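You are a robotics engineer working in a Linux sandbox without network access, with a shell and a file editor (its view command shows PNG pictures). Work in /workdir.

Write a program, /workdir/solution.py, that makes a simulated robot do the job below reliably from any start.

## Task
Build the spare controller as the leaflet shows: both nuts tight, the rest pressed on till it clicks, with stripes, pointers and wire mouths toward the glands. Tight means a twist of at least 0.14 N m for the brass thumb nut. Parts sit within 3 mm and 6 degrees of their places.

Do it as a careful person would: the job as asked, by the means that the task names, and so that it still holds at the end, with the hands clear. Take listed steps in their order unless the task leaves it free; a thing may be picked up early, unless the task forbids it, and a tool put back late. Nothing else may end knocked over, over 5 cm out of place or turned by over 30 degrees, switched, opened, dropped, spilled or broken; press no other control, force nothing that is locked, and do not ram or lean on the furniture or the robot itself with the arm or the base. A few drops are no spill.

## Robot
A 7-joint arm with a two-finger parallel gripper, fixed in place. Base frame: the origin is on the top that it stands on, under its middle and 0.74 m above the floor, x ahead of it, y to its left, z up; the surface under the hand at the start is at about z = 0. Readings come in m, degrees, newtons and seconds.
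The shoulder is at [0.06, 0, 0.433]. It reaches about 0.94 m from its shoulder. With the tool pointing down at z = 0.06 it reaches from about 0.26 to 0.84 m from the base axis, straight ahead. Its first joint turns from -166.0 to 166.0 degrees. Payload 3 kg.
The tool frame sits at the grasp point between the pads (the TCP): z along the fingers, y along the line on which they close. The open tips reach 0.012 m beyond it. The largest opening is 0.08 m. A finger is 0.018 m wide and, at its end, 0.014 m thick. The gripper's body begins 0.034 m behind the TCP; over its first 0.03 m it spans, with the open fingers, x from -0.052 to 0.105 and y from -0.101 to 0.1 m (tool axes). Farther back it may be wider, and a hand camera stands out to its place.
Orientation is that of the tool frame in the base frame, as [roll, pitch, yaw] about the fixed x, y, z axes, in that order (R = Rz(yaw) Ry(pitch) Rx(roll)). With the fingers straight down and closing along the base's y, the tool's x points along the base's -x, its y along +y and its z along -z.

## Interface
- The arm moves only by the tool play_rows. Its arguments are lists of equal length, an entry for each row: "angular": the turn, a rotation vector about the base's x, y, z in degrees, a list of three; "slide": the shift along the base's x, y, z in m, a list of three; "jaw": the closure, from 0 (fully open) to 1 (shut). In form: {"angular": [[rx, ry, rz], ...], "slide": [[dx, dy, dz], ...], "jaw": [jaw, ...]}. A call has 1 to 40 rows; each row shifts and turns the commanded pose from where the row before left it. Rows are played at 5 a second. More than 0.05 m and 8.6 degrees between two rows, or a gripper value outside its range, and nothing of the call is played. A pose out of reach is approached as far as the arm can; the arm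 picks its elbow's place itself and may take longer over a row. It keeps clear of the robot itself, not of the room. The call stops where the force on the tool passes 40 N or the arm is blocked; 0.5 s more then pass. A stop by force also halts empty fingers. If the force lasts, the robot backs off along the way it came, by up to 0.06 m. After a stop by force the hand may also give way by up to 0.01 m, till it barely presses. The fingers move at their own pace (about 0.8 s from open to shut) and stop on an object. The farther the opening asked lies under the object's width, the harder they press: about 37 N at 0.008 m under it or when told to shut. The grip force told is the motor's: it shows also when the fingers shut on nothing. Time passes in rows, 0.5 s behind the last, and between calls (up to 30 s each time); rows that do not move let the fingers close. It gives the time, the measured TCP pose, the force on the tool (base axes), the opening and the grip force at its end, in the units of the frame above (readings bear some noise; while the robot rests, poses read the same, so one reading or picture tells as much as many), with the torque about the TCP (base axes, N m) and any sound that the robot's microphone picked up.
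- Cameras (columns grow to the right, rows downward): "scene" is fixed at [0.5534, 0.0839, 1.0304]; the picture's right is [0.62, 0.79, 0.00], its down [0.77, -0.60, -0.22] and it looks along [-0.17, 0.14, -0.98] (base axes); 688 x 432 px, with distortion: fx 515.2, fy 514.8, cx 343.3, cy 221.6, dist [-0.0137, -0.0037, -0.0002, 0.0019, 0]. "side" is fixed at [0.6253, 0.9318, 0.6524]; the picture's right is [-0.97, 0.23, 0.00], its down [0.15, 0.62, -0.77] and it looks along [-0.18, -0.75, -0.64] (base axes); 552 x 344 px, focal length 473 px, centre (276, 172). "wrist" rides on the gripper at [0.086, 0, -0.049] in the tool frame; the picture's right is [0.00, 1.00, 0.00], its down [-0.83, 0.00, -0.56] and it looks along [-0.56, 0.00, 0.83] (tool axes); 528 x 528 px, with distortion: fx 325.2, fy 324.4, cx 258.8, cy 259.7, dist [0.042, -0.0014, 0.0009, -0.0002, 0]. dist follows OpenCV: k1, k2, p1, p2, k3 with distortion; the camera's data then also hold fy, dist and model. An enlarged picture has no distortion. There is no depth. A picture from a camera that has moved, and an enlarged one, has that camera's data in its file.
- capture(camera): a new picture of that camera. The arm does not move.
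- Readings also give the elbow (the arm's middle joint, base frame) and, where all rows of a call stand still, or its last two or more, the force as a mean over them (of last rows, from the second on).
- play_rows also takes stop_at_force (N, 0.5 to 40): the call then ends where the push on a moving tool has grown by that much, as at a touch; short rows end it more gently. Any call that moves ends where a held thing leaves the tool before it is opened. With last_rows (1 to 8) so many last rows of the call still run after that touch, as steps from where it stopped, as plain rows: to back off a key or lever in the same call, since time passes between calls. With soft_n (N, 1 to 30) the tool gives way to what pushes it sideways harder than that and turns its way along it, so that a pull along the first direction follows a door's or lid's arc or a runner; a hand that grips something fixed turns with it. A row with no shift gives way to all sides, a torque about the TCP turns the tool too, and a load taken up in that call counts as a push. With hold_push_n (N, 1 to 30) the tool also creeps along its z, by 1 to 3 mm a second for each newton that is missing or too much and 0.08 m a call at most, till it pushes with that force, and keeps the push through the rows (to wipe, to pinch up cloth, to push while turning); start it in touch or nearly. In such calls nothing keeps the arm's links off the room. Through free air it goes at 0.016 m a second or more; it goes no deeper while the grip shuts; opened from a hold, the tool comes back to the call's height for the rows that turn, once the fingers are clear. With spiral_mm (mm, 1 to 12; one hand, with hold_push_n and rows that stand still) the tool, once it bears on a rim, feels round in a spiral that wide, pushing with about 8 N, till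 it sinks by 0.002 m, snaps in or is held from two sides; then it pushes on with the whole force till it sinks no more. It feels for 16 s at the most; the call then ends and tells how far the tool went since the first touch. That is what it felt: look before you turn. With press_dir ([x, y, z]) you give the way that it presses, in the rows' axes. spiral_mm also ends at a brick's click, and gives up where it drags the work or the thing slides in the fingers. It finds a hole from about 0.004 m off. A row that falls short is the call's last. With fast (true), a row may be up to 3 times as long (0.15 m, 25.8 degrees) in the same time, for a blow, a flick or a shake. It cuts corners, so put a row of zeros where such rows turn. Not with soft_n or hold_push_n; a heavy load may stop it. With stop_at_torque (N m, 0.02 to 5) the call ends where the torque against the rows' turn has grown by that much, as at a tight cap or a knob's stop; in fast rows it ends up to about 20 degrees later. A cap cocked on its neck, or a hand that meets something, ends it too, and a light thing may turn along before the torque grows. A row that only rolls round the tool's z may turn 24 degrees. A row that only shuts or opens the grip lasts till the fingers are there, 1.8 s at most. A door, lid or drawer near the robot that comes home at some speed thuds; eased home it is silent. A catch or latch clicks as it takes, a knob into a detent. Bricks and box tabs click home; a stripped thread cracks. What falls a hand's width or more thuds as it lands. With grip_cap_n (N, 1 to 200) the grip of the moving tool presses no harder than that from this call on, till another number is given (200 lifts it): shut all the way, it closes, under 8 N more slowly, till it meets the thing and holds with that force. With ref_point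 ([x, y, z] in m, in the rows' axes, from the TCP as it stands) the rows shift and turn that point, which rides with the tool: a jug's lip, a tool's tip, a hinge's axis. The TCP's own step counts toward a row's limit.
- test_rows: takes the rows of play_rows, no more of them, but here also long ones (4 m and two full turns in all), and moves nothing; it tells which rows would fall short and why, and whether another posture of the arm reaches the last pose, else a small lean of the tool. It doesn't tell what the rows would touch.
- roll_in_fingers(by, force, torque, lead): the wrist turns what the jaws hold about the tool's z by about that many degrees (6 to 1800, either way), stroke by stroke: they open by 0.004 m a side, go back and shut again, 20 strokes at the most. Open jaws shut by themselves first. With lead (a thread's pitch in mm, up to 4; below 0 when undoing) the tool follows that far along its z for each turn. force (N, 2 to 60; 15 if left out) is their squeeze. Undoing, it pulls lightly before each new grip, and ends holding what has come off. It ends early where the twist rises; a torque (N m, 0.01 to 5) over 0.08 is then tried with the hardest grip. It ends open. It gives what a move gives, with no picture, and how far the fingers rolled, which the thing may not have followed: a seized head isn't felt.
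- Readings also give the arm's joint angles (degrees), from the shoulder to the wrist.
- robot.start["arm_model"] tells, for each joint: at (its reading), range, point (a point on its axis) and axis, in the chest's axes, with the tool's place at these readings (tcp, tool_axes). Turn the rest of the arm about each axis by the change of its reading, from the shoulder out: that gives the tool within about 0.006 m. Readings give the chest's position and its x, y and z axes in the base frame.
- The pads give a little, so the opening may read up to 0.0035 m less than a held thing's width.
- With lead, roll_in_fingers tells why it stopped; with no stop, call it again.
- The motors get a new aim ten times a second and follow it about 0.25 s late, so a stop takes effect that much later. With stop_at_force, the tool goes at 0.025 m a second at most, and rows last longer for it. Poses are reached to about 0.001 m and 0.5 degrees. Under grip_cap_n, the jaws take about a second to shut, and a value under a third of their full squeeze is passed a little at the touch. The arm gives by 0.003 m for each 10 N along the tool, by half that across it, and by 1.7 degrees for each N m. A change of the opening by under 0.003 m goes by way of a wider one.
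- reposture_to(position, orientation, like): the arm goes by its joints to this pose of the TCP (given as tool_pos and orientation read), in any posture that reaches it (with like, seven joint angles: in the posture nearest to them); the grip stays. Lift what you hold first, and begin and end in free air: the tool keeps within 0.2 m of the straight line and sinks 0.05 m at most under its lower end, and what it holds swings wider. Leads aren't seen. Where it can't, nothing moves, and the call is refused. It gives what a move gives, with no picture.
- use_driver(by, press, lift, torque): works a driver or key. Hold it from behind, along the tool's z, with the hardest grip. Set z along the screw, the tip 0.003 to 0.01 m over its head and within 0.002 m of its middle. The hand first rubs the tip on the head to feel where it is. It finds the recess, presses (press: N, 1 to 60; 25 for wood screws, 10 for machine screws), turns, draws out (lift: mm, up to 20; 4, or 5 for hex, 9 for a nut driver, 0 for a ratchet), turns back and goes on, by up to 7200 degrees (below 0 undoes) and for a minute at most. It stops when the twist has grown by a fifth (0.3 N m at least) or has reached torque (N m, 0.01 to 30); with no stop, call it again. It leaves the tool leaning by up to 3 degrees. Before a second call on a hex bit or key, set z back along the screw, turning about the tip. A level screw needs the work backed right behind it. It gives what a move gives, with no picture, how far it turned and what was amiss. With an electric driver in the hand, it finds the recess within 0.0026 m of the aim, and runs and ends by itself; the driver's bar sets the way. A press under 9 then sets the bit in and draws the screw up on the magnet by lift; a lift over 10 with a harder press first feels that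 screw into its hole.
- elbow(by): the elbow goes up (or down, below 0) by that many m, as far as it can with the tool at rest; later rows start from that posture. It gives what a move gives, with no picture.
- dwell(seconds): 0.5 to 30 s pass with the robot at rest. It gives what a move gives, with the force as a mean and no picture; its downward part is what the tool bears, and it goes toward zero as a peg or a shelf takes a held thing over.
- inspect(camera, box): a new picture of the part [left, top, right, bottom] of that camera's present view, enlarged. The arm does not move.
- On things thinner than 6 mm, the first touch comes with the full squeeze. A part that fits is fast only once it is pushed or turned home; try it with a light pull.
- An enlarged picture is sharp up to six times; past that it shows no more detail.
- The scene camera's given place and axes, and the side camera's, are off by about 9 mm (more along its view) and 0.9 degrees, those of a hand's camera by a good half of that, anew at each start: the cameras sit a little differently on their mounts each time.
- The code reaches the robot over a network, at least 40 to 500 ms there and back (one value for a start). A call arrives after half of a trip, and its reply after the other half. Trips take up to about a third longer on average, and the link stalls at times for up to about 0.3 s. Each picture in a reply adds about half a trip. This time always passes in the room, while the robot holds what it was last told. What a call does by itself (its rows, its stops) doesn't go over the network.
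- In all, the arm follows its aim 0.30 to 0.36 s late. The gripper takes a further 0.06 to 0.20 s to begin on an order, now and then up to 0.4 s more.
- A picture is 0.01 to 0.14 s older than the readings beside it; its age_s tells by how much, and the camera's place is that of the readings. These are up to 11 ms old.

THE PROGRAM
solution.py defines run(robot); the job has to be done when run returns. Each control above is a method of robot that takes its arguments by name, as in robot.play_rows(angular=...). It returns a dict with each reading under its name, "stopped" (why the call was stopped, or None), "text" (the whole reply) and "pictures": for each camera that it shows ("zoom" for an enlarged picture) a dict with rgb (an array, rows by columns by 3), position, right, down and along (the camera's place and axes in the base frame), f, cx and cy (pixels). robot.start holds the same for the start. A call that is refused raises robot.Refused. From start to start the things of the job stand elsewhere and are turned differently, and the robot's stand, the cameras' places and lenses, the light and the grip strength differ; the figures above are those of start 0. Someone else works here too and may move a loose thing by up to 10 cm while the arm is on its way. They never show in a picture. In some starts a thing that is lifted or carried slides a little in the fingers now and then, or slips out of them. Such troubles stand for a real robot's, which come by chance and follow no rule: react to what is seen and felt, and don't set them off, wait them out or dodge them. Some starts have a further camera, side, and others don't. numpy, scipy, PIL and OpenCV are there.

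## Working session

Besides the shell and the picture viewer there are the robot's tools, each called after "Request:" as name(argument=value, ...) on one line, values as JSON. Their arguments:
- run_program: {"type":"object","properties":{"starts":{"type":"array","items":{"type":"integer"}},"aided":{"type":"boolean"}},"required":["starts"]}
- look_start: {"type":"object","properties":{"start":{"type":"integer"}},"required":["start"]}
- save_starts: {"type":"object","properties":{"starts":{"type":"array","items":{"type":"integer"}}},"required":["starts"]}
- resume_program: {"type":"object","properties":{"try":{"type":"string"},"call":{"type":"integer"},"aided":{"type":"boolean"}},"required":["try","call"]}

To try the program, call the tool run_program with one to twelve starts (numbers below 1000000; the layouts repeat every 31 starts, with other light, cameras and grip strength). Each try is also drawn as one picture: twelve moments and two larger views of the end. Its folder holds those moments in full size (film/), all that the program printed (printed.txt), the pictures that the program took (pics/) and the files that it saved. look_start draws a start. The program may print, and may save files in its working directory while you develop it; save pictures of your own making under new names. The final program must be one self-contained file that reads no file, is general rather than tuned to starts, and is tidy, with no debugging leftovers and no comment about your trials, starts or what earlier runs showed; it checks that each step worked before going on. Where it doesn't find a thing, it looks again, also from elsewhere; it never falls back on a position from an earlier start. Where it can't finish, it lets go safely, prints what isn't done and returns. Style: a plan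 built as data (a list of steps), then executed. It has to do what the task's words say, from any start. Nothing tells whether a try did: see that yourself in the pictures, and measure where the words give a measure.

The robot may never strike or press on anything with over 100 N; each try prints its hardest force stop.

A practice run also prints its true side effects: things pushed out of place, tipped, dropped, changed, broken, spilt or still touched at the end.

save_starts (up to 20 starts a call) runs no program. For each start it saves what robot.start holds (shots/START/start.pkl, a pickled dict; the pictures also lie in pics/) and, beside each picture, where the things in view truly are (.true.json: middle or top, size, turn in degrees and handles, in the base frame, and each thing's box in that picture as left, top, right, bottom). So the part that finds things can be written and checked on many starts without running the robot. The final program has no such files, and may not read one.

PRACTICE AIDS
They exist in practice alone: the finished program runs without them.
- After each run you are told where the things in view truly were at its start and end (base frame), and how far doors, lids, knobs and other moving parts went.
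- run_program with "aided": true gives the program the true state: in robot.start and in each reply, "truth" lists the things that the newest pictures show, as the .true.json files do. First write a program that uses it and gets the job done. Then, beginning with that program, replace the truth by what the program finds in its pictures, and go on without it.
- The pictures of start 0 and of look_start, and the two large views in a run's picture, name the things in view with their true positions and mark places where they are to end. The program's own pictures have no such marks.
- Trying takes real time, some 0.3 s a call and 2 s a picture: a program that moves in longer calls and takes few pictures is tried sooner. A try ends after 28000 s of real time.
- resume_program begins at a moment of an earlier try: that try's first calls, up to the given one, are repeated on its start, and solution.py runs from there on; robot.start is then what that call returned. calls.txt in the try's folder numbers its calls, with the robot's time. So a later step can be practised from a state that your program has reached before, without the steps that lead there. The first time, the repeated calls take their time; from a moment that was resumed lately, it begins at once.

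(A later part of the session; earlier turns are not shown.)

```bash
cd /workdir; cat src/07*.py
```

```text
# ---------------------------------------------------------------- colours and the search for poses

# How each paint looks beside the table's wood, in logarithms of (red / green, green / blue, lightness):
# the two ends of its range, its spread in hue and in lightness, and its share of a picture.
PAINTS = {
    "wood": ((0.025, 0.045, 0.1), (-0.03, -0.06, -0.3), 0.022, 0.2, 0.6),
    "paper": ((-0.03, -0.04, 0.1), (-0.06, -0.08, 0.1), 0.02, 0.3, 0.06),
    "pale": ((-0.14, -0.12, 0.2), (-0.125, -0.125, -0.2), 0.02, 0.2, 0.12),
    "grey": ((-0.09, -0.18, 0.1), (-0.085, -0.16, -0.15), 0.02, 0.2, 0.04),
    "black": ((-0.09, -0.15, -0.9), (-0.08, -0.15, -0.45), 0.03, 0.15, 0.01),
    "white": ((-0.085, -0.14, 0.4), (-0.085, -0.14, 0.8), 0.03, 0.2, 0.005),
    "steel": ((-0.09, -0.14, 0.4), (-0.02, -0.04, -0.05), 0.04, 0.25, 0.005),
    "blue": ((-0.45, -0.42, -0.55), (-0.19, -0.26, -0.25), 0.04, 0.4, 0.03),
    "green": ((-0.62, 0.19, 0.0), (-0.28, 0.0, 0.0), 0.04, 0.45, 0.005),
    "yellow": ((0.02, 1.0, 0.2), (-0.03, 0.4, 0.2), 0.05, 0.45, 0.003),
    "brass": ((0.14, 0.5, 0.0), (0.1, 0.22, 0.0), 0.04, 0.45, 0.003),
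    "orange": ((0.43, 0.53, 0.0), (0.27, 0.1, 0.0), 0.04, 0.45, 0.003),
}
CHANNEL = {paint: channel for channel, paint in enumerate([*PAINTS, "not wood", "any", "shown"])}
TONE_LOW, TONE_STEP, TONE_COUNTS = np.array([-0.9, -0.7, -1.6]), np.array([0.01, 0.0125, 0.1]), (160, 180, 30)
ODDS = 50  # log odds are kept as whole numbers, that many to the unit


def tones(rgb):
    red, green, blue = np.moveaxis(np.log(rgb + np.float32(4)), -1, 0)
    return np.stack([red - green, green - blue, (red + green + blue) / 3], -1)


def wood_hue(views):
    """The commonest warm hue in these views."""
    hues = np.concatenate([tones(view.blurred(2))[view.usable > 0][::7, :2] for view in views])
    warm = hues[hues.sum(1) > np.percentile(hues.sum(1), 55)]
    hue = np.median(warm, 0)
    for _ in range(5):
        hue = hues[np.linalg.norm(hues - hue, axis=1) < 0.05].mean(0)
    return hue


@functools.cache
def odds_table():
    """For each step of tone, the log odds of each channel."""
    table = np.zeros((*TONE_COUNTS, len(CHANNEL)), np.int8)
    for sheet, red in zip(table, range(TONE_COUNTS[0])):
        tone, densities = np.dstack([np.full(TONE_COUNTS[1:], red), *np.indices(TONE_COUNTS[1:])]) * TONE_STEP + TONE_LOW, []
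        for one, other, hue_spread, light_spread, _ in PAINTS.values():
            spread = np.array([hue_spread, hue_spread, light_spread])
            off, span = (tone - one) / spread, np.subtract(other, one) / spread
            off -= np.clip(off @ span / (span @ span), 0, 1)[..., None] * span
            volume = 15.7 * spread.prod() * (1 + np.linalg.norm(span) / 2.5)
            densities.append((1 + (off ** 2).sum(2) / 12) ** -7.5 / volume)
        overall = np.dstack(densities) @ [paint[-1] for paint in PAINTS.values()] + 0.02
        odds = np.minimum(np.log(np.dstack(densities) / overall[..., None] + 0.1), 2.3)
        sheet[:] = np.round(ODDS * np.dstack([odds, np.minimum(-0.7 - odds[..., 0], 1.2), 0 * overall, overall > 0]))
    return table


def judge_paints(view, wood, scale):
    """Give each pixel the log odds of each paint; scale is the pixels for each mm of what is looked at."""
    image = view.blurred(0.7)
    tone = tones(image)
    on_board = (tone[..., 0] < wood[0] - 0.17) & (tone[..., 1] < wood[1] - 0.21)  # which is darker than the wood
    coarse = cv2.resize(40 * (tone[..., 2] + np.float32(0.6) * on_board), None, fx=0.25 / scale, fy=0.25 / scale, interpolation=cv2.INTER_AREA)
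    around = cv2.medianBlur(np.pad(coarse.astype(np.uint8), 8, "reflect"), 17)[8:-8, 8:-8].astype(np.float32)
    tone[..., 2] -= cv2.resize(around, tuple(view.size)) / 40
    steps = np.clip((tone - np.r_[wood, 0] - TONE_LOW) / TONE_STEP + 0.5, 0, np.subtract(TONE_COUNTS, 1)).astype(int)
    odds = odds_table()[steps[..., 0], steps[..., 1], steps[..., 2]]
    glare = (image > 247).any(2)
    odds[glare, :len(PAINTS)] = np.maximum(odds[glare, :len(PAINTS)], 0)
    odds[glare, CHANNEL["black"]], odds[glare, CHANNEL["not wood"]] = -ODDS, 0
    odds[view.usable == 0] = 0
    view.paint_odds, view.range = odds, view.focus / scale


def paint_scores(skin, poses, views, others=()):
    """How well the views' colours bear out a shape at each pose, for each of its samples.

    What the others (placed shapes) hide from a view doesn't count."""
    poses = np.asarray(poses)
    scores = np.zeros((len(poses), len(skin.points)), np.float32)
    points = np.float32(np.c_[skin.points, np.ones(len(skin.points))].T)
    for view in views:
        eyes = np.einsum("nji,nj->ni", poses[:, :3, :3], view.eye - poses[:, :3, 3])
        facing = np.maximum(0, np.float32(unit(eyes - skin.points.mean(0))) @ skin.normals.T)
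        for (shape, place), n in itertools.product(others, range(len(poses))):
            back, front = inverse(place), np.flatnonzero(facing[n])
            lifted = apply(back @ poses[n], skin.points[front] + 0.2 * skin.normals[front])
            facing[n, front] *= ~shape.hides(lifted, apply(back, view.eye))
        cameras = np.float32(view.lens @ (inverse(view.pose) @ poses)[:, :3]).transpose(1, 0, 2)
        across, down, depth = (cameras.reshape(-1, 4) @ points).reshape(3, len(poses), -1)
        near = 1 / np.maximum(depth, 1)
        columns, rows = (np.clip(one * near + 0.5, 0, int(most) - 1).astype(np.int32) for one, most in zip((across, down), view.size))
        odds = view.paint_odds.take((rows * int(view.size[0]) + columns) * len(CHANNEL) + skin.channels)
        scores += facing * np.minimum(np.float32(view.range) * near, 1.3) ** 2 * odds
    return scores * (skin.area / ODDS / max(1, len(views)))


@functools.cache
def painted_skin(shape, count):
    """About that many samples on a shape's faces, each with its paint's channel."""
    area = len(shape.skin(3.0).points) * 9.0 / count
    skin = shape.skin(float(np.sqrt(area)))
    return SimpleNamespace(points=skin.points.astype(np.float32), normals=skin.normals.astype(np.float32),
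                           channels=np.int32([CHANNEL[paint] for paint in skin.paints]), area=area)


def likeness(shape, pose, views, others=()):
    """For each paint of a placed shape, its mean log odds over what the views show of it."""
    skin, others = painted_skin(shape, 3000), [(shape, pose), *others]
    plain = SimpleNamespace(**{**vars(skin), "channels": np.full_like(skin.channels, CHANNEL["shown"])})
    scores, shown = (np.bincount(skin.channels, paint_scores(one, [pose], views, others)[0], len(CHANNEL)) for one in (skin, plain))
    return dict(zip(CHANNEL, scores / (shown + 10)))


def jiggled(poses, middle, twists):
    """Each pose shifted, and turned about the shape's middle, by its twist."""
    moved = poses.copy()
    moved[:, :3, :3] = Rotation.from_rotvec(twists[:, 3:], degrees=True).as_matrix() @ poses[:, :3, :3]
    moved[:, :3, 3] += twists[:, :3] + (poses[:, :3, :3] - moved[:, :3, :3]) @ middle
    return moved


def climb(shape, poses, views, spread, keep, count=400, rounds=10, tries=12):
    """Move the best of these poses to where the colours bear them out most; best first."""
    skin, chance = painted_skin(shape, count), np.random.default_rng(0)
    scores = paint_scores(skin, poses, views).sum(1)
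    for kept, size in zip(np.geomspace(*keep, rounds).round().astype(int), np.geomspace(1, 0.2, rounds)):
        best = np.argsort(-scores)[:kept]
        poses, scores = poses[best], scores[best]
        twists = chance.normal(size=(len(poses), tries, 6)) * spread * size
        twists[:, 0] = 0
        moved = jiggled(poses.repeat(tries, 0), shape.middle, twists.reshape(-1, 6))
        results = paint_scores(skin, moved, views).sum(1).reshape(-1, tries)
        poses, scores = moved[results.argmax(1) + tries * np.arange(len(poses))], results.max(1)
    best = np.argsort(-scores)
    return poses[best], scores[best]


def peaks(views, paint, middle, reach, levels, width, least):
    """Places within reach of the middle where the views agree on a patch of that paint; best first."""
    step = width / 4
    corner, cells = np.asarray(middle[:2]) - reach, int(2 * reach / step) + 1
    sums = np.zeros((len(levels), cells, cells, 2), np.float32)
    for view in views:
        box = (2 * round(0.35 * width * view.focus / view.range) + 1,) * 2
        odds = cv2.blur(cv2.blur(np.maximum(view.paint_odds[..., CHANNEL[paint]] / np.float32(ODDS), -1), box), box)
        image = np.dstack([odds * view.usable, view.usable]).astype(np.float32)
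        for total, level in zip(sums, levels):
            grid = view.lens @ view.pose[:3, :3].T @ np.c_[X * step, Y * step, np.r_[corner, level] - view.eye]
            total += cv2.warpPerspective(image, grid, (cells, cells), flags=cv2.INTER_LINEAR | cv2.WARP_INVERSE_MAP)
    strengths = (sums[..., 0] - 0.5) / (sums[..., 1] + 0.5)
    strength = cv2.GaussianBlur(strengths.max(0), (0, 0), 0.7)
    rows, columns = np.nonzero((strength == cv2.dilate(strength, np.ones((7, 7)))) & (strength > least))
    found = [(strength[r, c], np.r_[corner + (c * step, r * step), levels[strengths[:, r, c].argmax()]])
             for r, c in zip(rows, columns)]
    return sorted(found, key=lambda peak: -peak[0])


@functools.cache
def with_surround(kind):
    """A flat thing's shape on a patch of bare table."""
    shape = kind.shape
    patches = [oblong(*shape.middle[:2], *(shape.high - shape.low)[:2] + wider) for wider in (24, 0)]
    return Shape(shape.solids + [mark(patches[0], 0.1, "wood"), mark(patches[1], 0.12, "any")])


LEVEL = np.array([1, 1, 0, 0, 0, 1])  # the ways in which a thing can move on the table


def find_flat(kind, views, places):
    """The best pose, flat on the table near one of these places, and its edges' support."""
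    shape, middle, guesses, fits = with_surround(kind), kind.centre * (1, 1, 0), [], []
    for place in places:
        showing = sorted((view for view in views if view.shows(place)), key=lambda view: -view.scale(place))[:6]
        poses = np.array([flat(*place[:2], yaw) @ shift(-middle) for yaw in range(0, 360, 15)])
        poses, scores = climb(shape, poses, showing, 14 * LEVEL, (12, 1), 700)
        guesses.append((scores[0], poses[0], showing))
    for _, guess, showing in sorted(guesses, key=lambda guess: -guess[0]):
        if len(fits) < 4 and all(gap(guess, pose)[0] > 30 for pose, _ in fits):
            ways = []
            for pose in (guess, guess @ shift(middle) @ turn(Z * 180) @ shift(-middle)):
                pose = climb(shape, pose[None], showing, 5 * LEVEL, (1, 1), 2500, 8, 20)[0][0]
                pose, support = fit_edges(kind.shape, pose, showing, (5, 3, 2, 1.5), 5 * LEVEL + 1e-3)
                paints = likeness(kind.shape, pose, showing)
                ways.append((sum(paints.values()) + 10 * support.mean(), pose, support.mean() * (paints[kind.paint] > 0)))
            fits.append(max(ways, key=lambda way: way[0])[1:])
    return max(fits, key=lambda fit: fit[1], default=(None, 0.0))


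def find_loose(kind, views, places):
    """As find_flat, but the board may also lie aslant on other things."""
    fits = [find_flat(kind, views, places)]
    for place in places[:2] if kind is BOARD and fits[0][1] < 0.3 else ():
        showing = sorted((view for view in views if view.shows(place)), key=lambda view: -view.scale(place))[:4]
        poses = np.array([flat(*place[:2], yaw, z) for yaw in range(0, 360, 15) for z in (8, 24)])
        poses = climb(kind.shape, poses, showing, np.array([12, 12, 5, 5, 5, 10]), (36, 4), 900, 18)[0]
        for pose in distinct(kind, poses, 2):
            for way in (pose, pose @ turn(Z * 180)):
                way = climb(kind.shape, way[None], showing, np.full(6, 2.5), (1, 1), 3000, 10, 20)[0][0]
                way, support = fit_edges(kind.shape, way, showing, (6, 4, 3, 2, 1.5), (5, 5, 5, 5, 5, 5))
                fits.append((way, 0.85 * support.mean() * (likeness(kind.shape, way, showing)[kind.paint] > 0)))
    return max(fits, key=lambda fit: fit[1])


def find_leaflet(views, case):
    """The pose of the leaflet that stands behind the case."""
    around = [mark(oblong(0, 20, 480, 100), 0.1, "wood"), mark(oblong(0, 40, 422, 80), 0.12, "any")]
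    poses = np.array([case @ flat(x, y, yaw) for x in range(-100, 161, 40) for y in range(110, 221, 15) for yaw in (-8, 0, 8)])
    pose = climb(Shape(LEAFLET.shape.solids + around), poses, views, np.array([8, 8, 0, 0, 0, 2]), (12, 2), 2500)[0][0]
    fits = [fit_edges(LEAFLET.shape, pose @ shift(x, 0, 0), views, (10, 6, 3), 10 * LEVEL + 1e-3) for x in (-28, -14, 0, 14, 28)]
    return max(fits, key=lambda fit: fit[1].mean())[0]


def calibrate(pose, views, nominal):
    """The case's pose and the camera's mount that make these views of the case agree."""
    corners, spread = CASE_BLOCK.corners, np.array([5, 5, 5, 0, 0, 1])
    seen = [apply(climb(CASE_BLOCK, pose[None], [view], spread, (1, 1), 5000, 16, 24)[0][0], corners) for view in views]
    wanted = [(view.project(points), view.shows(points) / view.scale(pose[:3, 3])) for view, points in zip(views, seen)]

    def misses(twists):
        for view in views:
            view.pose = view.tool @ nudged(nominal, twists[6:])
        points = apply(nudged(pose, twists[:6] * LEVEL), corners)
        errors = [(view.project(points) - pixels) * weights[:, None] for view, (pixels, weights) in zip(views, wanted)]
        return np.r_[np.ravel(errors), twists / np.r_[[20] * 6, 2, 2, 2, 0.2, 0.2, 0.2]]

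    twists = least_squares(misses, np.zeros(12), loss="soft_l1").x
    misses(twists)
    pose, mount = nudged(pose, twists[:6] * LEVEL), nudged(nominal, twists[6:])
    return fit_mount(CASE.shape, pose, views, mount, nominal, (2.2, 1.8, 1.4, 1, 0.7), 10 * LEVEL + 1e-3)


CUBE_TURNS = np.array([turn(rotvec) for rotvec in Rotation.create_group("O").as_rotvec(degrees=True)])
ROUND_TURNS = np.array([turn(X * flip) @ turn(Z * spin) for flip in (0, 180) for spin in range(0, 360, 5)])
FACE_TURNS = np.array([turn(Z * yaw) @ cube for yaw in range(0, 90, 15) for cube in CUBE_TURNS])
ANY_TURNS = np.array([turn(rotvec) for rotvec in Rotation.random(500, 0).as_rotvec(degrees=True)])


def unlikeness(kind, a, b):
    """The least angle between two poses of a part, allowing for its symmetry."""
    if not kind.alike:
        return angle(a[:3, 2], b[:3, 2])
    return min(gap(a @ turn(Z * spin), b)[1] for spin in range(0, 360, kind.alike))


def distinct(kind, poses, count, apart=25):
    chosen = []
    for pose in poses:
        if len(chosen) < count and all(unlikeness(kind, pose, other) > apart for other in chosen):
            chosen.append(pose)
    return chosen


def guess_part(kind, views, place, ground):
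    """Poses near a place that the colours bear out, resting on the ground or any way up, and the best score."""
    shape, spread = kind.shape, np.array([2.5, 2.5, 2.5, 14, 14, 14])
    resting = shift(place) @ FACE_TURNS @ shift(-kind.centre)
    resting[:, 2, 3] += ground - carried(resting, shape.corners)[..., 2].min(1)
    resting, scores = climb(shape, resting, views, spread * LEVEL, (70, 12), 300, 9, 8)
    free = np.r_[resting, shift(place) @ ANY_TURNS @ shift(-kind.centre)]
    free, more = climb(shape, free, views, spread, (80, 6), 300, 14, 10)
    return distinct(kind, resting, 3), distinct(kind, free, 2), max(scores[0], more[0])


def settled(kind, pose):
    """The pose set exactly on a face or flank if it nearly lies so, and the ways it may then still move."""
    up = pose[2, :3]
    rests = [Z, -Z, unit(up * (1, 1, 0))] if kind.is_round else [*np.eye(3), *-np.eye(3)]
    rest = max(rests, key=lambda rest: rest @ up)
    if angle(rest, up) > 7:
        return None, None
    by = unit(np.cross(pose[:3, :3] @ rest, Z)) * angle(rest, up)
    rolls = kind.is_round and rest[2] == 0
    return jiggled(pose[None], kind.centre, np.r_[0, 0, 0, by][None])[0], (1, 1, 1, 10 if rolls else 1e-3, 1e-3, 10)


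def judge_part(kind, views, pose, others, ground):
    """A part's pose refined on its edges, with how well it fits."""
    shape = kind.shape
    fits = [(*fit_edges(shape, pose, views, (2, 1.3, 0.9), (2, 2, 2, 10, 10, 10), others=others), 1.0)]
    rest, spread = settled(kind, fits[0][0])
    if rest is not None and abs(apply(rest, shape.corners)[:, 2].min() - ground) < 2.5:
        axes = turn(Z * heading(rest[:3, 2]))[:3, :3]
        fits.append((*fit_edges(shape, rest, views, (1.3, 0.9), spread, axes, others), 1.3))
    pose, support, trust = max(fits, key=lambda fit: fit[1].mean() * fit[2])
    trust *= 0.6 if apply(pose, shape.corners)[:, 2].min() < ground - 3 else 1
    colour = paint_scores(painted_skin(shape, 5000), [pose], views, [(shape, pose), *others]).sum()
    worth = colour * np.sqrt(max(0.0, (support - 0.12).sum()) * shape.spacing / len(views) * trust)
    return SimpleNamespace(kind=kind, pose=pose, support=support.mean(), colour=colour, worth=worth)


def find_part(kinds, views, place, others, ground):
    """The best fits of parts of these kinds near a place; best first."""
    guesses, fits = {kind: guess_part(kind, views, place, ground) for kind in kinds}, []
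    for kind, (resting, free, score) in guesses.items():
        if score > max(0, 0.8 * max(guess[2] for guess in guesses.values())):
            first = [judge_part(kind, views, pose, others, ground) for pose in distinct(kind, resting + free, 5, 8)]
            best = max(first, key=lambda fit: fit.worth).pose
            turned = best @ shift(kind.centre) @ (ROUND_TURNS if kind.is_round else CUBE_TURNS) @ shift(-kind.centre)
            jitter = np.array([0.3, 0.3, 0.3, 1, 1, 1]) * (1 if kind.is_round else 3)
            turned = climb(kind.shape, turned, views, jitter, (24, 12), 2500, 3, 6)[0]
            fits += first + [judge_part(kind, views, pose, others, ground)
                             for pose in distinct(kind, [best, *turned], 4, 12)[1:]]
    for best in sorted(fits, key=lambda fit: -fit.worth)[:1]:
        longer = [(kind, (kind.size[0] - best.kind.size[0]) / 2) for kind in kinds if kind.size[1:] == best.kind.size[1:]]
        fits += [judge_part(kind, views, best.pose @ shift(side * by, 0, 0), others, ground)
                 for kind, by in longer if by for side in (-1, 1)]
    return sorted(fits, key=lambda fit: -fit.worth)


def find_stripe(pose, view):
    """A capacitor's pose spun to where a view shows the stripe on its top, if it shows it plainly."""
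    spins = np.arange(0, 360, 2)
    rings = np.array([ring(Z * 33.9, diameter, len(spins)) for diameter in (19.4, 20.2, 21)])
    light = np.log(sample(view.blurred(0.7), view.project(apply(pose, rings))).mean(2).min(0) + 4)
    light = np.clip(light - np.median(light), 0, 0.4)
    window = (np.abs(spins - 180) < 26) - 0.5 * (np.abs(spins - 180) < 52)
    contrasts = np.array([np.roll(window, k - len(spins) // 2) @ light for k in range(len(spins))]) / 13
    best = (contrasts - 0.015 * np.sin(np.radians(spins))).argmax()
    return pose @ turn(Z * (spins[best] + 90)) if contrasts[best] > 0.06 else pose


def fit_seated(kind, seat, views, others):
    """A thing's pose in or just over a seat, spun as its marks show, and whether it is plainly seen there."""
    def refined(pose, reaches):
        pose, support = fit_edges(kind.shape, pose, views, reaches, (2, 2, 3, 3, 3, 5), others=others)
        return pose, support.mean()

    pose = max((refined(seat @ shift(0, 0, z), (3, 2)) for z in (0, 4.5)), key=lambda fit: fit[1])[0]
    spins = np.array([pose @ turn(Z * spin) for spin in range(0, kind.alike or 1, 10 if kind.is_round else 180)])
    scores = paint_scores(painted_skin(kind.shape, 5000), spins, views, others).sum(1)
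    fits = [refined(spins[best], (2, 1.3, 0.9)) for best in sorted({0, scores.argmax()})]
    pose, support = fits[-1] if fits[-1][1] > 1.02 * fits[0][1] else fits[0]
    return pose, support > 0.23 and likeness(kind.shape, pose, views, others)[kind.paint] > 0.3


def fit_hold(kind, guesses, view, fingers):
    """A held thing's pose in the tool's frame, found from these guesses, and its edges' support."""
    shape, fits = kind.shape, []
    moved = climb(shape, guesses.repeat(4, 0), [view], np.array([4, 0, 4, 0, 8, 0]), (24, 6), 2500)[0]
    for guess in [*distinct(kind, moved, 3, 10), *guesses]:
        axes = np.c_[np.cross(Y, guess[:3, 2]), Y, guess[:3, 2]]
        spread = (3, 0.2, 3, 0.3, 6, 2 if kind.is_round and kind.alike else 0.3)
        fits.append(fit_edges(shape, guess, [view], (2.5, 1.6, 1.0, 0.6), spread, axes, fingers))
    pose, support = max(fits, key=lambda fit: (fit[1] - 0.15).sum())
    return pose, support.mean()
```

```bash
cd /workdir; cat src/08*.py
```

```text
# ---------------------------------------------------------------- what is where

class Thing:
    def __init__(self, kind, pose):
        self.kind, self.pose, self.seat = kind, pose, None

    @property
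    def loose(self):
        return self.seat is None and (self.kind in PARTS or self.kind in FLAT_THINGS)

    @property
    def centre(self):
        return apply(self.pose, self.kind.centre)

    @property
    def placed(self):
        return self.kind.shape, self.pose

    def distance(self, points, most=1e3):
        return self.kind.shape.distance(apply(inverse(self.pose), points), most)


class Bench:
    """What wide views tell of the table: where it is, where it is bare, and how high unknown things may be."""

    STEP = 5

    def __init__(self, views, things):
        rows, columns = np.indices(np.array(Terrain.CELLS) // self.STEP)
        self.places = np.dstack([columns + 0.5, rows + 0.5, 0 * rows]) * self.STEP + np.r_[Terrain.CORNER, 0]
        verdicts = [self.verdict(view, things) for view in views]
        wooden, unknown = self.votes(views, verdicts, self.places)
        self.bare = (wooden >= 2) & (wooden > 2 * unknown)
        standing = self.opened(unknown > wooden, 3)
        self.top = cv2.blur(np.float32(wooden > unknown) - 1.5 * np.float32(standing), (51, 51)) > 0.02
        heights = 140 * np.float32(self.opened(standing, 6))  # shiny things mirror the wood and seem too low
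        for level in range(10, 281, 10):
            heights[standing] = np.maximum(heights[standing], level)
            wooden, unknown = self.votes(views, verdicts, self.places[standing] + Z * level)
            standing[standing] = unknown > wooden
        self.heights = cv2.resize(np.int16(heights), Terrain.CELLS[::-1], interpolation=cv2.INTER_NEAREST)

    @staticmethod
    def opened(mask, size):
        return cv2.morphologyEx(np.uint8(mask), cv2.MORPH_OPEN, np.ones((size, size), np.uint8)) > 0

    @staticmethod
    def verdict(view, things):
        """For each pixel: 1 where it shows wood, -1 where it shows something unknown, else 0."""
        wooden = cv2.medianBlur(np.uint8(view.paint_odds[..., CHANNEL["wood"]] > -0.7 * ODDS), 5) > 0
        known = np.any([view.covered(thing.kind.shape.solids, thing.pose, 3) for thing in things], 0)
        return np.where(known, 0, np.where(wooden, 1, -1)) * view.usable

    @staticmethod
    def votes(views, verdicts, points):
        said = np.array([view.read(verdict, points) for view, verdict in zip(views, verdicts)])
        return (said > 0).sum(0), (said < 0).sum(0)

    def holds(self, point):
        column, row = ((point[:2] - Terrain.CORNER) // self.STEP).astype(int)
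        return self.top[np.clip(row, 0, len(self.top) - 1), np.clip(column, 0, self.top.shape[1] - 1)]

    def forget(self, point, radius):
        """What stands at that point has become known."""
        cv2.circle(self.heights, (point[:2] - Terrain.CORNER).astype(int).tolist(), int(radius), 0, -1)


class Scene:
    """The things on the table, as the hand's camera finds them."""

    LOOKS = np.array([pointing_down(side, tilt) for side in range(0, 360, 30) for tilt in (-20, 0, 20)]).repeat(4, 0)
    SIGHTS = np.tile([(0, -0.45), (0, 0.05), (0.45, -0.3), (-0.45, -0.3)], (36, 1))  # past the fingers
    LEVELS = np.arange(4, 50, 3)

    def __init__(self, arm):
        self.arm, self.mount, self.chance = arm, arm.mount, np.random.default_rng(0)
        self.things, self.futile = [Thing(PLATE, np.eye(4))], []
        self.wood = self.bench = self.case = None

    def of(self, *kinds):
        return [thing for thing in self.things if thing.kind in kinds]

    def loose(self, *kinds):
        return [thing for thing in self.of(*kinds) if thing.loose]

    def add(self, kind, pose):
        thing = Thing(kind, pose)
        self.things.append(thing)
        return thing

    def lose(self, thing, why="isn't where it was expected"):
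        """Give up what is known of a thing, so that it is sought anew."""
        self.things.remove(thing)
        raise Trouble(f"the {thing.kind.name} {why}", thing.centre)

    def around(self, point, reach=70, but=None):
        """The placed shapes that may hide something near a point."""
        return [thing.placed for thing in self.things if thing is not but and thing.distance([point], reach)[0] < reach]

    def terrain(self, *without, ground=0):
        return Terrain([(thing.kind.bulk, thing.pose) for thing in self.things if thing not in without], ground)

    def airspace(self, floor):
        """The terrain with the unknown things in it, and nowhere lower than the floor."""
        return self.terrain(ground=np.maximum(self.bench.heights, floor) if self.bench else 275)

    def go(self, goal, floor=45, slack=6):
        """Lift the hand clear of what is under it and take it to the goal."""
        arm = self.arm
        buried = self.terrain(ground=floor).depth(apply(arm.pose, arm.points()), 10)
        if buried > 2:
            arm.rise(min(buried + 3, 140), step=20)
        arm.travel(goal, self.airspace(floor), slack)

    def picture(self, target=None, field=None, past_hand=True):
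        """A view from where the hand is: all that it shows, or that many mm around the target."""
        arm, lens = self.arm, self.arm.lens
        if field is None:
            reply = arm.robot.capture(camera="wrist")
        else:
            seen, size = apply(inverse(arm.pose @ self.mount), target), np.array(lens["rgb"].shape[1::-1])
            half = min(lens["f"] * field / 2 / seen[2], size.min() / 2 - 1)
            middle = np.clip((lens["cx"], lens["cy"]) + lens["f"] * seen[:2] / seen[2], half, size - 1 - half)
            reply = arm.robot.inspect(camera="wrist", box=np.r_[middle - half, middle + half].astype(int).tolist())
        picture = next(iter(reply["pictures"].values()))
        view = View(picture, camera_pose(picture) @ inverse(arm.mount), self.mount)
        for shape, pose in arm.in_view() if past_hand else ():
            view.usable[view.covered(shape.solids, view.tool @ pose, view.focus / 25)] = 0
        if target is not None:
            judge_paints(view, self.wood, view.scale(target))
        return view

    def looks(self, target, distance, field=None, slant=35, spin=0):
        """Views of a place from one side after another; with spin, the hand is also turned between them."""
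        arm, tools = self.arm, self.LOOKS.copy()
        room = max(0.78 - field / 2 / distance, 0) if field else 0.2
        sights = unit(np.c_[np.clip(self.SIGHTS, -room, room), np.ones(len(tools))])
        rays = np.einsum("nij,nj->ni", (tools @ self.mount)[:, :3, :3], sights)
        tools[:, :3, 3] = target - rays * distance - tools[:, :3, :3] @ self.mount[:3, 3]
        joints, costs = arm.kinematics.solve(tools)
        costs += self.airspace(130).sunk(tools, arm.points(), 10)
        near = [part for part in self.of(*PARTS) if np.linalg.norm(part.centre - target) < 12]
        line = target - rays[:, None] * np.arange(8, distance, 3)[:, None]
        costs += np.minimum(self.terrain(*near).depth(line, 0), 15) / 3
        costs += np.abs(np.degrees(np.arccos(-rays[:, 2])) - slant) / 10 + 0.5 * self.chance.random(len(tools))
        while costs.min() < 40:
            best = (costs + np.minimum(np.abs(joints - arm.joints).max(1) / 30, 6)).argmin()
            apart = np.degrees(np.arccos(np.clip(rays @ rays[best], -1, 1)))
            costs += np.maximum(0, 1.65 * slant - apart) / 6 + spin * np.maximum(0, tools[:, :3, 0] @ tools[best, :3, 0])
            costs[best] = np.inf
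            with contextlib.suppress(Unreachable):
                self.go(tools[best], 130, 25)
                yield self.picture(target, field)

    def look(self, count, *arguments, **options):
        return list(itertools.islice(self.looks(*arguments, **options), count))

    def survey(self):
        """Wide views from high up, all round the arm's reach."""
        views, along = [], unit(np.array([110 + 60 * self.chance.random(), 0, -480]))
        bearings = np.linspace(-87.5, 87.5, 8) + self.chance.uniform(-6, 6)
        for bearing in bearings[::1 if heading(self.arm.pose[:3, 3]) < 0 else -1]:
            right, camera = unit(np.cross(-Y * np.sign(bearing), along)), shift(400, 0, 480)
            camera[:3, :3] = np.c_[right, np.cross(along, right), along]
            with contextlib.suppress(Unreachable):
                self.go(turn(Z * bearing) @ camera @ inverse(self.mount), slack=25)
                views.append(self.picture())
        self.wood = wood_hue(views) if self.wood is None else self.wood
        for view in views:
            judge_paints(view, self.wood, view.focus / 480)
        return views

    def survey_site(self):
        """Wide views of the table around the case."""
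        targets = apply(self.case.pose, [(x, -60, 0) for x in (-300, -60, 180, 420)])
        targets = sorted(targets, key=lambda target: np.linalg.norm(target - self.arm.pose[:3, 3]))
        return [view for target in targets for view in self.look(2, target, 450, slant=20)]

    @staticmethod
    def claim(views, things):
        """Keep what known things cover from being taken for something new."""
        for view, thing in itertools.product(views, things):
            solids, grown = thing.kind.shape.solids, view.focus / view.range
            if thing.kind in (LEAFLET, PLATE):
                view.paint_odds[view.covered(solids, thing.pose, 3 * grown)] = 0
            for paint in ("black", "green", "yellow", "brass", "orange", "grey"):
                own = [solid for solid in solids if solid.paint == paint or (solid.paint, paint) == ("any", "black")]
                if own:
                    odds = view.paint_odds[..., CHANNEL[paint]]
                    np.minimum(odds, -ODDS // 5, out=odds, where=view.covered(own, thing.pose, grown))

    def find_case(self):
        """Find the case and the leaflet, learn from the case how the camera sits on the hand, and return the views."""
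        self.things, self.bench, self.case = self.of(PLATE), None, None
        wide = self.survey()
        places = [place for _, place in peaks(wide, "pale", (300, 0), 700, [10], 80, 0.5)]
        pose, support = find_flat(CASE, wide, places[:12])
        if support > 0.05:
            self.case, leaflet = self.add(CASE, pose), self.add(LEAFLET, find_leaflet(wide, pose))
            wide += self.survey_site()
            self.bench = Bench(wide, self.things)
            close = self.look(4, self.case.centre, 300, 300, spin=3)
            showing = [view for view in wide if view.shows(pose[:3, 3])]
            pose, mount, support = calibrate(pose, close + showing[:4], self.arm.mount)
            if support > 0.12 and likeness(CASE.shape, pose, close)["black"] > 0:
                self.case.pose, self.mount = pose, mount
                for view in wide + close:
                    view.pose = view.tool @ mount
                leaflet.pose = find_leaflet(wide + close, pose)
                return wide + close
        self.case = None
        raise Trouble("the case wasn't found")

    def find_lying(self, kind, views, middle, reach):
        """Add a flat thing that these views show on the table, if they do."""
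        found = peaks(views, kind.paint, middle, reach, [4], FLAT_THINGS[kind], -0.3)
        pose, support = find_loose(kind, views, [place for _, place in found if self.bench.holds(place)][:8])
        if support > 0.16 and all(gap(pose, thing.pose)[0] > 40 for thing in self.of(*FLAT_THINGS)):
            self.claim(views, [self.add(kind, pose)])

    def study(self, place, paint):
        """Look closely at a place and add the loose part of that paint that lies there, if there is one."""
        views, found = [], []
        for view, least in zip(itertools.islice(self.looks(place, 250, 130), 3), (-0.05, 0.15, 0.3)):
            views.append(view)
            self.claim([view], self.things)
            found = peaks(views, paint, place, 36, self.LEVELS, 12, least)
            if not found:
                break
        if len(views) < 2 or not found:
            return None
        place = max(found, key=lambda peak: peak[0] - np.linalg.norm(peak[1][:2] - place[:2]) / 30)[1]
        ground = self.terrain(*self.of(PLATE)).under(ring(place, 18), 0).min()
        others = self.around(place)
        fits = find_part([kind for kind in PARTS if kind.paint == paint], views, place, others, ground * (ground > 1))
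        if not fits or fits[0].support < 0.2 or likeness(fits[0].kind.shape, fits[0].pose, views, others)[paint] < 0.5:
            return None
        part = Thing(fits[0].kind, fits[0].pose)
        if any(np.median(thing.distance(ring(part.centre, 11))) < 2 for thing in self.things if thing not in self.loose(*PARTS)):
            return None
        twins = [thing for thing in self.loose(*PARTS) if np.linalg.norm(thing.centre - part.centre) < 8]
        self.things = [thing for thing in self.things if thing not in twins] + [part]
        self.bench.forget(part.centre, part.kind.shape.radius + 12)
        return part

    def restudy(self, thing):
        """Look closely at a loose thing and correct its pose."""
        if thing.kind in PARTS:
            self.things.remove(thing)
            if not self.study(thing.centre, thing.kind.paint):
                raise Trouble(f"the {thing.kind.name} isn't where it was put", thing.centre)
        else:
            pose, support = find_loose(thing.kind, self.look(3, thing.centre, 270, 250), [thing.centre])
            if support < 0.16:
                self.lose(thing)
            thing.pose = pose

    def lacking(self):
        """The kinds of which fewer are known than there are."""
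        known = [thing.kind for thing in self.things] + [self.arm.load and self.arm.load.kind]
        return [kind for kind in (*FLAT_THINGS, *PARTS) if known.count(kind) < PARTS.get(kind, 1)]

    def pursue(self, kind, views, middle, reach):
        """Study the likeliest places in these views until all parts of a kind are known."""
        def visits(place, earlier):
            return sum(paint == kind.paint and np.linalg.norm(place[:2] - other[:2]) < 20 for paint, other in earlier)

        def doubt(strength, place):
            return max(0, np.linalg.norm(place - self.case.centre) - 350) / 200 + 0.5 * visits(place, self.futile) - strength

        misses = []
        while kind in self.lacking() and len(misses) < 4:
            found = sorted(peaks(views, kind.paint, middle, reach, self.LEVELS[::3], 12, 0.1), key=lambda peak: doubt(*peak))
            places = [place for _, place in found
                      if self.bench.holds(place) and 150 < np.hypot(*place[:2]) < 960 and not visits(place, misses)]
            if not places:
                break
            known, part = len(self.things), self.study(places[0], kind.paint)
            self.claim(views, [part] if part else [])
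            if len(self.things) == known:
                misses.append((kind.paint, places[0]))
        self.futile += misses

    def renew(self, views, middle, reach):
        """Forget the loose things that these wide views show to be gone, and seek what is lacking round the middle."""
        for thing in self.loose(*PARTS, *FLAT_THINGS):
            showing, others = [view for view in views if view.shows(thing.centre)], self.around(thing.centre, but=thing)
            if len(showing) > 1 and likeness(thing.kind.shape, thing.pose, showing, others)[thing.kind.paint] < 0:
                self.things.remove(thing)
        self.claim(views, self.things)
        for kind in self.lacking():
            if kind in FLAT_THINGS:
                self.find_lying(kind, views, middle, reach)
        for kind in self.lacking():
            if kind in PARTS:
                self.pursue(kind, views, middle, reach)

    def search_round(self, place):
        """Seek a single lacking part right at a place; unless that is all, look at everything round it."""
        lacking, place = self.lacking(), place * (1, 1, 0) + 15 * Z
        if not (len(lacking) == 1 and lacking[0] in PARTS and self.study(place, lacking[0].paint)) or self.lacking():
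            self.renew(self.look(3, place, 380, slant=25), place, 260)

    def search_table(self):
        self.renew(self.survey() + self.survey_site(), self.case.centre, 750)

    def take_stock(self):
        """Find the case, the board, the holders and the parts."""
        views = self.find_case()
        self.renew(views, self.case.centre, 750)
        if self.lacking():
            self.search_table()
        self.bench = Bench(views, self.things)

    def confirm(self, thing):
        """Check a thing's pose on a view from where the hand is, unless it is hidden there, and follow it a little."""
        shape, others = thing.kind.shape, self.around(thing.centre, but=thing)
        view = self.picture(thing.centre, 2 * shape.radius + 25)
        pose, support = fit_edges(shape, thing.pose, [view], (2.5, 1.5, 1), np.array([1, 1, 1e-3, 1e-3, 1e-3, 2]), others=others)
        if len(support) * shape.spacing > 50:
            if support.mean() < 0.15 or likeness(shape, pose, [view], others)[thing.kind.paint] < 0.2:
                self.lose(thing)
            thing.pose = pose

    def measure_hold(self):
        """The load's pose in the fingers, as a view of it shows, and its edges' support."""
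        hold = self.arm.load
        kind, shape, fingers = hold.kind, hold.kind.shape, self.arm.in_view()[:2]
        view = self.picture(apply(self.arm.pose @ hold.pose, shape.middle), 2 * shape.radius + 20, past_hand=False)
        view.pose = self.mount
        fits = [fit_hold(kind, hold.pose[None], view, fingers)]
        if fits[0][1] < 0.3 and kind in PARTS:
            turned = hold.swivelled(hold.lean - np.arange(-15, 106, 15)).pose
            guesses = np.concatenate([shift(x, 0, z) @ turned for x, z in ((0, 0), (3, 2), (-2, -3))])
            fits.append(fit_hold(kind, guesses, view, fingers))
        pose, support = max(fits, key=lambda fit: fit[1])
        return find_stripe(pose, view) if kind is CAPACITOR else pose, support
```

```bash
cd /workdir; cat src/09*.py
```

```text
# ---------------------------------------------------------------- holds and the choice of grasps

HOVER = 60  # how far above its goal the hand begins to come down
PAD = np.float32([(x, 0, z) for x in np.linspace(-9, 9, 13) for z in np.linspace(-5.3, TIP, 13)])
PAD_DEPTHS = np.min([9 - np.abs(PAD[:, 0]), TIP - PAD[:, 2], PAD[:, 2] + 5.3], 0)


def above(tool, by=HOVER):
    return shift(0, 0, by) @ tool


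def slants(cosines):
    return np.degrees(np.arccos(np.clip(cosines, -1, 1)))


class Hold:
    """How a thing sits in the fingers: its pose in the tool's frame, or a batch of such poses.

    lean is its turn about the closing line from upright, with its foot away from the camera;
    bite is how far the pads reach over it, and pivot the middle of where they touch.
    A hold that is given its width is a rough one: it will only do for setting the thing down."""

    def __init__(self, kind, pose, width=None):
        self.kind, self.pose, self.rough = kind, pose, width is not None
        middle, size = kind.handle
        self.width = width if self.rough else np.where(np.abs(pose[..., 1, 0]) > 0.7, size[0], size[1])[()]
        self.lean = np.degrees(np.arctan2(pose[..., 0, 2], -pose[..., 2, 2]))
        pad = carried(shift(-middle) @ inverse(pose), PAD)
        touching = (np.abs(pad) <= ((1.5, 1.5, size[2] / 2) if kind.is_round else size / 2)).all(-1)
        shares = touching / np.maximum(touching.sum(-1, keepdims=True, dtype=np.float32), 1)
        self.bite, self.pivot = (touching * PAD_DEPTHS).max(-1), shares @ PAD
        spread = np.sqrt(np.maximum(0, shares @ (PAD ** 2).sum(1) - (self.pivot ** 2).sum(-1)))
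        aside = np.linalg.norm((shares[..., None] * pad[..., :2]).sum(-2), axis=-1)
        self.weakness = 0.4 * np.maximum(0, 7 - self.bite) + 0.4 * np.maximum(0, 4.5 - spread) + aside / 3

    def swivelled(self, by):
        """The hold once the thing has turned by that much about the pivot."""
        turns = np.broadcast_to(np.eye(4), (*np.shape(by), 4, 4)).copy()
        turns[..., :3, :3] = Rotation.from_rotvec(np.multiply.outer(by, Y), degrees=True).as_matrix()
        turns[..., :3, 3] = self.pivot - (turns[..., :3, :3] @ self.pivot[..., None])[..., 0]
        return Hold(self.kind, turns @ self.pose)


def sunk(terrain, tools, openings, margin):
    """How far the hand, that far open, is too low at each pose to keep that margin from everything."""
    depths = terrain.sunk(tools, PALM_POINTS, 7)
    for side in (-1, 1):
        fingers = tools.copy()
        fingers[:, :3, 3] += side * tools[:, :3, 1] * np.reshape(openings, (-1, 1)) / 2
        depths = np.maximum(depths, terrain.sunk(fingers, FINGER_POINTS * (1, side, 1), margin))
    return depths


def ways_round(kind, seats):
    """All poses in which a thing of that kind can take these seats."""
    return np.array([seat @ turn(Z * spin) for seat in seats for spin in range(0, 360, kind.alike or 90)]).reshape(-1, 4, 4)


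class Planner:
    """Chooses grasps and what follows them by costs; an infinite cost means that it can't be done."""

    GAPS = ((6, 2, 0), (4, 1, 1), (2.3, 0, 3))  # from each pad to the thing, the margin from others, the cost
    ROUGH_GAPS = ((11, 1, 0.5), (6, 1, 0), (2.5, 0, 2))
    REACHES = np.array([shift(aside, 0, down) @ turn(Y * tilt) @ shift(0, 0, -3.5) for tilt in (-30, -15, 0, 15, 30, 45)
                        for aside in range(-15, 16, 3) for down in range(-18, 7, 3)])
    ROUGH_REACHES = np.array([turn(Z * side) @ shift(aside, 0, 0) @ pointing_down(0, tilt) for side in range(0, 360, 10)
                              for tilt in (-30, -15, 0, 15, 30, 42) for aside in (-8, -4, 0, 4, 8)])
    WALL_SPOTS = np.array([flat(*spot) for spot in (
        (72, -WALL, -90), (-73, -WALL, -90), *((x, WALL, 90) for x in (-70, -35, 0, 35, 70)),
        *((96 * side, y, 90 - 90 * side) for side in (-1, 1) for y in (-40, 0, 40)))])
    TILTS = np.arange(-30, 46, 3)
    SWIVEL, HOLDER, TABLE, ROUGH = 2, 5, 12, 6  # the costs of these detours

    def __init__(self, scene):
        self.scene, self.failed = scene, []

    def strain(self, tools, costs):
        """The costs with the arm's strain at these poses and above them, and their nearness to unknown things and to failures."""
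        costs, possible = costs.copy(), np.flatnonzero(costs < np.inf)
        for failed in self.failed:
            alike = (tools[:, :3, :3] * failed[:3, :3]).sum((1, 2)) > 2.9
            costs += 5 * (alike & (np.linalg.norm(tools[:, :3, 3] - failed[:3, 3], axis=1) < 15))
        if len(possible):
            coarse = np.round(tools[possible, :3] * (30, 30, 30, 0.1)).reshape(-1, 12)
            _, first, group = np.unique(coarse, axis=0, return_index=True, return_inverse=True)
            some = tools[possible[first]]
            (low, one), (high, other) = map(self.scene.arm.kinematics.solve, (some, above(some)))
            strains = np.where(np.abs(low - high).max(1) < 60, one + other, np.inf) / 2
            strains += np.minimum(sunk(Terrain([], self.scene.bench.heights), some, 30, 2), 60) / 3
            costs[possible] += strains[group.ravel()]
        return costs

    def farness(self, tools):
        return np.array([np.dot(gap(tool, self.scene.arm.pose), (1 / 400, 1 / 200)) for tool in tools])

    def handiest(self, tools, costs):
        return tools[(self.strain(tools, costs) + self.farness(tools)).argmin()]

    def grasp_costs(self, tools, costs):
        return self.strain(tools, costs + slants(-tools[:, 2, 2]) / 20)

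    def grasps(self, thing):
        """Tool poses from which the pads can close squarely on a thing, with the gap beside each pad and the costs."""
        kind, middle, tools = thing.kind, apply(thing.pose, thing.kind.handle[0]), [np.zeros((0, 4, 4))]
        for azimuth in range(0, 360, 10 if kind.is_round else 90):
            closing = (thing.pose @ turn(Z * azimuth))[:3, 0]
            if abs(closing[2]) < 0.45:
                frame, ahead = shift(middle), unit(np.cross(Z, closing))
                frame[:3, :3] = np.c_[ahead, closing, np.cross(ahead, closing)]
                hold = Hold(kind, inverse(frame @ self.REACHES) @ thing.pose)
                tools.append(frame @ self.REACHES[(hold.bite > 2) & (hold.weakness < hold.weakness.min() + 2.5)])
        tools = np.concatenate(tools)
        terrain, found = self.scene.terrain(*[thing] * (kind in PARTS)), []
        widths = Hold(kind, inverse(tools) @ thing.pose).width
        closed, up = sunk(terrain, tools, widths + 2.5, 0), unit(Z - tools[:, :3, 1] * tools[:, 2, 1:2])
        left = closed < 20
        for spare, margin, cost in self.GAPS:
            raised = tools[left]
            lifts = np.maximum(closed[left], sunk(terrain, raised, widths[left] + 2 * spare, margin))
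            raised[:, :3, 3] += up[left] * (lifts / up[left, 2])[:, None]
            found.append((raised, np.full(len(raised), spare), np.full(len(raised), cost)))
            left[left] = lifts > closed[left] + 0.5
        tools, spares, costs = map(np.concatenate, zip(*found))
        hold = Hold(kind, inverse(tools) @ thing.pose)
        costs = self.grasp_costs(tools, np.where(hold.bite > 2, costs + hold.weakness, np.inf))
        order = np.argsort(costs)[:np.isfinite(costs).sum()]
        keep = order[np.sort(np.unique(np.round(tools[order, :3] * (20, 20, 20, 0.6)), axis=0, return_index=True)[1])[:1000]]
        return tools[keep], spares[keep], costs[keep]

    def rough_grasp(self, thing):
        """The best grasp from any side, for a part in a tight place; it may turn as the fingers close."""
        kind, skin = thing.kind, thing.kind.shape.skin(2.5).points
        body = np.r_[skin, kind.shape.edges.points[::3]]
        body = apply(thing.pose, body[body[:, 2] > -0.1])

        def spans(tools, depth):
            """From where to where the body lies between the pads, less that much of their tips."""
            across, along, down = carried(inverse(tools), body).transpose(2, 0, 1)
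            between = (np.abs(across) < 8.5) & (down < TIP - depth)
            return np.where(between, along, 99).min(1), np.where(between, along, -99).max(1)

        tools = shift(thing.centre) @ self.ROUGH_REACHES
        low, high = spans(tools, -99)
        tools[:, :3, 3] += tools[:, :3, 1] * ((low + high) / 2)[:, None]
        widths, terrain, found = high - low, self.scene.terrain(), []
        closed = sunk(self.scene.terrain(thing), tools, widths, 0)
        along = np.abs(tools[:, :3, 1] @ thing.pose[:3, :3])
        askew = slants(np.maximum(along[:, 2], np.hypot(*along[:, :2].T) if kind.is_round else along[:, :2].max(1)))
        for spare, margin, cost in self.ROUGH_GAPS:
            raised = tools.copy()
            raised[:, 2, 3] += np.maximum(closed, sunk(terrain, tools, widths + 2 * spare, margin))
            full = np.ptp(spans(raised, -99), axis=0) - 1.0
            bite = sum(-np.subtract(*spans(raised, depth)) > full for depth in range(1, 8))
            aside = np.abs(carried(inverse(raised), [thing.centre])[:, 0, 0])
            costs = np.where((bite >= 3) & (aside < 11), cost + 0.8 * (7 - bite) + aside / 3 + askew / 8, np.inf)
            found.append((raised, np.full(len(tools), spare), costs))
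        tools, spares, costs = map(np.concatenate, zip(*found))
        costs = self.grasp_costs(tools, costs)
        best = costs.argmin()
        hold = Hold(kind, inverse(tools[best]) @ thing.pose, widths[best % len(widths)])
        return SimpleNamespace(thing=thing, cost=costs[best] + self.ROUGH, hold=hold, spare=spares[best])

    def seatings(self, hold, seats, terrain):
        """The cost of bringing a held thing to each of these poses, for each hold of a batch."""
        tools = (seats @ inverse(hold.pose).reshape(-1, 1, 4, 4)).reshape(-1, 4, 4)
        lean, width, weakness = (np.repeat(one, len(seats)) for one in (hold.lean, hold.width, hold.weakness))
        costs, upright = np.full(len(tools), np.inf), (np.abs(lean) < 33) & (not hold.rough)
        lack = sunk(terrain, tools[upright], width[upright] + 4, 1)
        tight = np.minimum(sunk(terrain, tools[upright], width[upright] + 6, 3), 4) / 4
        costs[upright] = np.where(lack < 3.5, lack + tight, np.inf)
        return self.strain(tools, costs + np.abs(lean) / 10 + weakness).reshape(np.size(hold.lean), len(seats))

    def sockets(self, kind):
        """The poses in which a part can be parked in its holder."""
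        holder, places = HOLDERS.get(kind, (None, ()))
        sockets = [thing.pose @ shift(x, 0, 14) for thing in self.scene.of(holder) for x in places]
        free = [socket for socket in sockets
                if all(np.linalg.norm(part.centre - apply(socket, kind.centre)) > 24 for part in self.scene.of(*PARTS))]
        return np.array([socket @ turn(Z * spin) for socket in free for spin in (0, 180)]).reshape(-1, 4, 4)

    def restings(self, hold):
        """The cost of setting a held thing down on the table with the hand at each tilt."""
        x, y, z = np.moveaxis(np.array([pointing_down(0, tilt)[2] for tilt in self.TILTS]) @ hold.pose, -1, 0)[:3]
        flank = np.hypot(x, y) if hold.kind.is_round else np.maximum(np.abs(x), np.abs(y))
        faces = (np.inf, 0, 8) if hold.kind in HOLDERS else (0, 3, 8) if len(hold.kind.pins) else (0, 9, 18)  # up, flank, down
        return (slants(np.stack([z, flank, -z], -1)) / 5 + faces).min(-1) + np.abs(self.TILTS) / 30

    def choices(self, hold, seats, *without):
        """For each hold of a batch: the costs of each seat, each socket in a holder, the table and a swivel."""
        board, table = self.scene.terrain(*without, ground=POST + SOCKET), self.scene.terrain(*without)
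        detour, sockets = bool(len(seats)), self.sockets(hold.kind)

        def standings(one):
            return self.seatings(one, seats, board), self.seatings(one, sockets, table) + detour * self.HOLDER

        swivels, lean = np.full((np.size(hold.lean), 1), np.inf), np.ravel(hold.lean)
        leaning = (lean > 8) & (lean < 108)
        if detour and len(hold.kind.pins) and leaning.any() and not hold.rough:
            upright = Hold(hold.kind, hold.pose.reshape(-1, 4, 4)[leaning]).swivelled(lean[leaning])
            swivels[leaning, 0] = np.hstack(standings(upright)).min(1) + self.SWIVEL + np.maximum(0, lean[leaning] - 95) / 4
        return (*standings(hold), self.restings(hold).reshape(-1, len(self.TILTS)) + detour * self.TABLE, swivels)

    def grasp_for(self, thing, seats):
        """The best grasp for taking a thing to one of the seats, or just away."""
        tools, spares, costs = self.grasps(thing)
        grasp, detour = SimpleNamespace(thing=thing, cost=np.inf), bool(len(seats)) * self.TABLE
        if len(tools):
            poses = inverse(tools) @ thing.pose
            costs += np.hstack(self.choices(Hold(thing.kind, poses), seats, thing)).min(1)
            best = costs.argmin()
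            grasp = SimpleNamespace(thing=thing, cost=costs[best], hold=Hold(thing.kind, poses[best]), spare=spares[best])
        if thing.kind in PARTS and grasp.cost > self.ROUGH + detour:
            rough = self.rough_grasp(thing)
            rough.cost += detour
            grasp = min(grasp, rough, key=lambda one: one.cost)
        return grasp

    def swivel_path(self, hold):
        """Tool poses that turn a loosely held part upright with its pins against the case's wall, or None."""
        scene, turned, paths, costs = self.scene, np.linspace(0, hold.lean + 6, 19), [], []
        poses, terrain, others = hold.swivelled(turned).pose, scene.terrain(), scene.terrain(scene.case)
        for slant, cost in ((50, 0), (65, 1.5), (75, 4)):  # the part's lean against the room at the first touch
            tilts = np.clip(hold.lean - turned, 0, np.clip(hold.lean - slant, 0, 45))
            tools = np.array([pointing_down(0, tilt) for tilt in tilts])
            pins, depths = carried(tools @ poses, hold.kind.pins), 5 + np.maximum(0, hold.lean - turned - tilts) / 13
            tools[:, 0, 3], tools[:, 2, 3] = -1 - pins[..., 0].min(1), RIM - depths - pins[..., 2].max(1)
            steps = np.r_[0, :19, 18]
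            tools = tools[steps]
            tools[[0, -1], 0, 3] += 5
            for path in scene.case.pose @ self.WALL_SPOTS[:, None] @ tools:
                lacks = np.maximum(sunk(terrain, path, hold.width, 1), others.sunk(path @ poses[steps], hold.kind.shape.corners, 4))
                lifts = np.minimum(lacks, depths[steps] - 4.5)
                path[:, 2, 3] += lifts
                paths.append(path)
                costs.append(cost + lacks.max() if (lacks - lifts).max() < 2.5 else np.inf)
        stages = np.array(paths)[:, ::10].reshape(-1, 4, 4)
        costs = self.strain(stages, np.repeat(costs, 3)).reshape(-1, 3).mean(1)
        joints = scene.arm.kinematics.solve(stages)[0].reshape(-1, 3, 7)
        costs += np.where(np.ptp(joints, axis=1).max(1) < 90, np.abs(joints[:, 0] - scene.arm.joints).max(1) / 200, np.inf)
        return paths[costs.argmin()] if costs.min() < np.inf else None

    def next_move(self, hold, seats, swivels):
        """What is best done with a load that has been swivelled so often: the way's name and the tool's poses."""
        seating, parking, resting, swivelling = (costs.ravel() for costs in self.choices(hold, seats))
        least = min(costs.min(initial=np.inf) for costs in (seating, parking, resting))
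        path = self.swivel_path(hold) if swivelling[0] + 2.5 * swivels < least else None
        if path is not None:
            return "swivel", path
        for way, places, costs in (("seat", seats, seating), ("holder", self.sockets(hold.kind), parking)):
            if costs.min(initial=np.inf) == least:
                tools = places @ inverse(hold.pose)
                return way, tools[[(costs + self.farness(tools)).argmin()]]
        return "table", [self.scene.arm.pose]

    def resting_place(self, hold):
        """The tool's pose for setting a held thing down on a clear piece of the table."""
        scene, bench, costs = self.scene, self.scene.bench, self.restings(hold)
        terrain = scene.terrain()
        free = bench.bare & bench.top & (terrain.under(bench.places, 0) < 1)
        room = bench.STEP * cv2.distanceTransform(np.uint8(free), cv2.DIST_L2, 5) - hold.kind.shape.radius
        merits = np.minimum(room, 70) - np.abs(np.hypot(*bench.places[..., :2].transpose(2, 0, 1)) - 520) / 8
        merits -= np.linalg.norm(bench.places - scene.case.centre, axis=2) / 15 + 8 * scene.chance.random(room.shape)
        spots = bench.places.reshape(-1, 3)[np.argsort(20 * np.maximum(0, 10 - room) - merits, axis=None)[:200:25]]
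        tilts = np.argsort(costs)[:8]
        ways = np.array([pointing_down(side, self.TILTS[tilt]) for tilt in tilts for side in range(0, 360, 30)])
        points = carried(ways @ hold.pose, hold.kind.shape.corners)
        ways[:, :3, 3] = -np.c_[points[..., :2].mean(1), points[..., 2].min(1)]
        tools = np.concatenate([shift(spot) @ ways for spot in spots])
        lack = sunk(terrain, tools, hold.width + 10, 2)
        tools[:, 2, 3] += lack
        return self.handiest(tools, lack + np.tile(costs[tilts].repeat(12), len(spots)))
```

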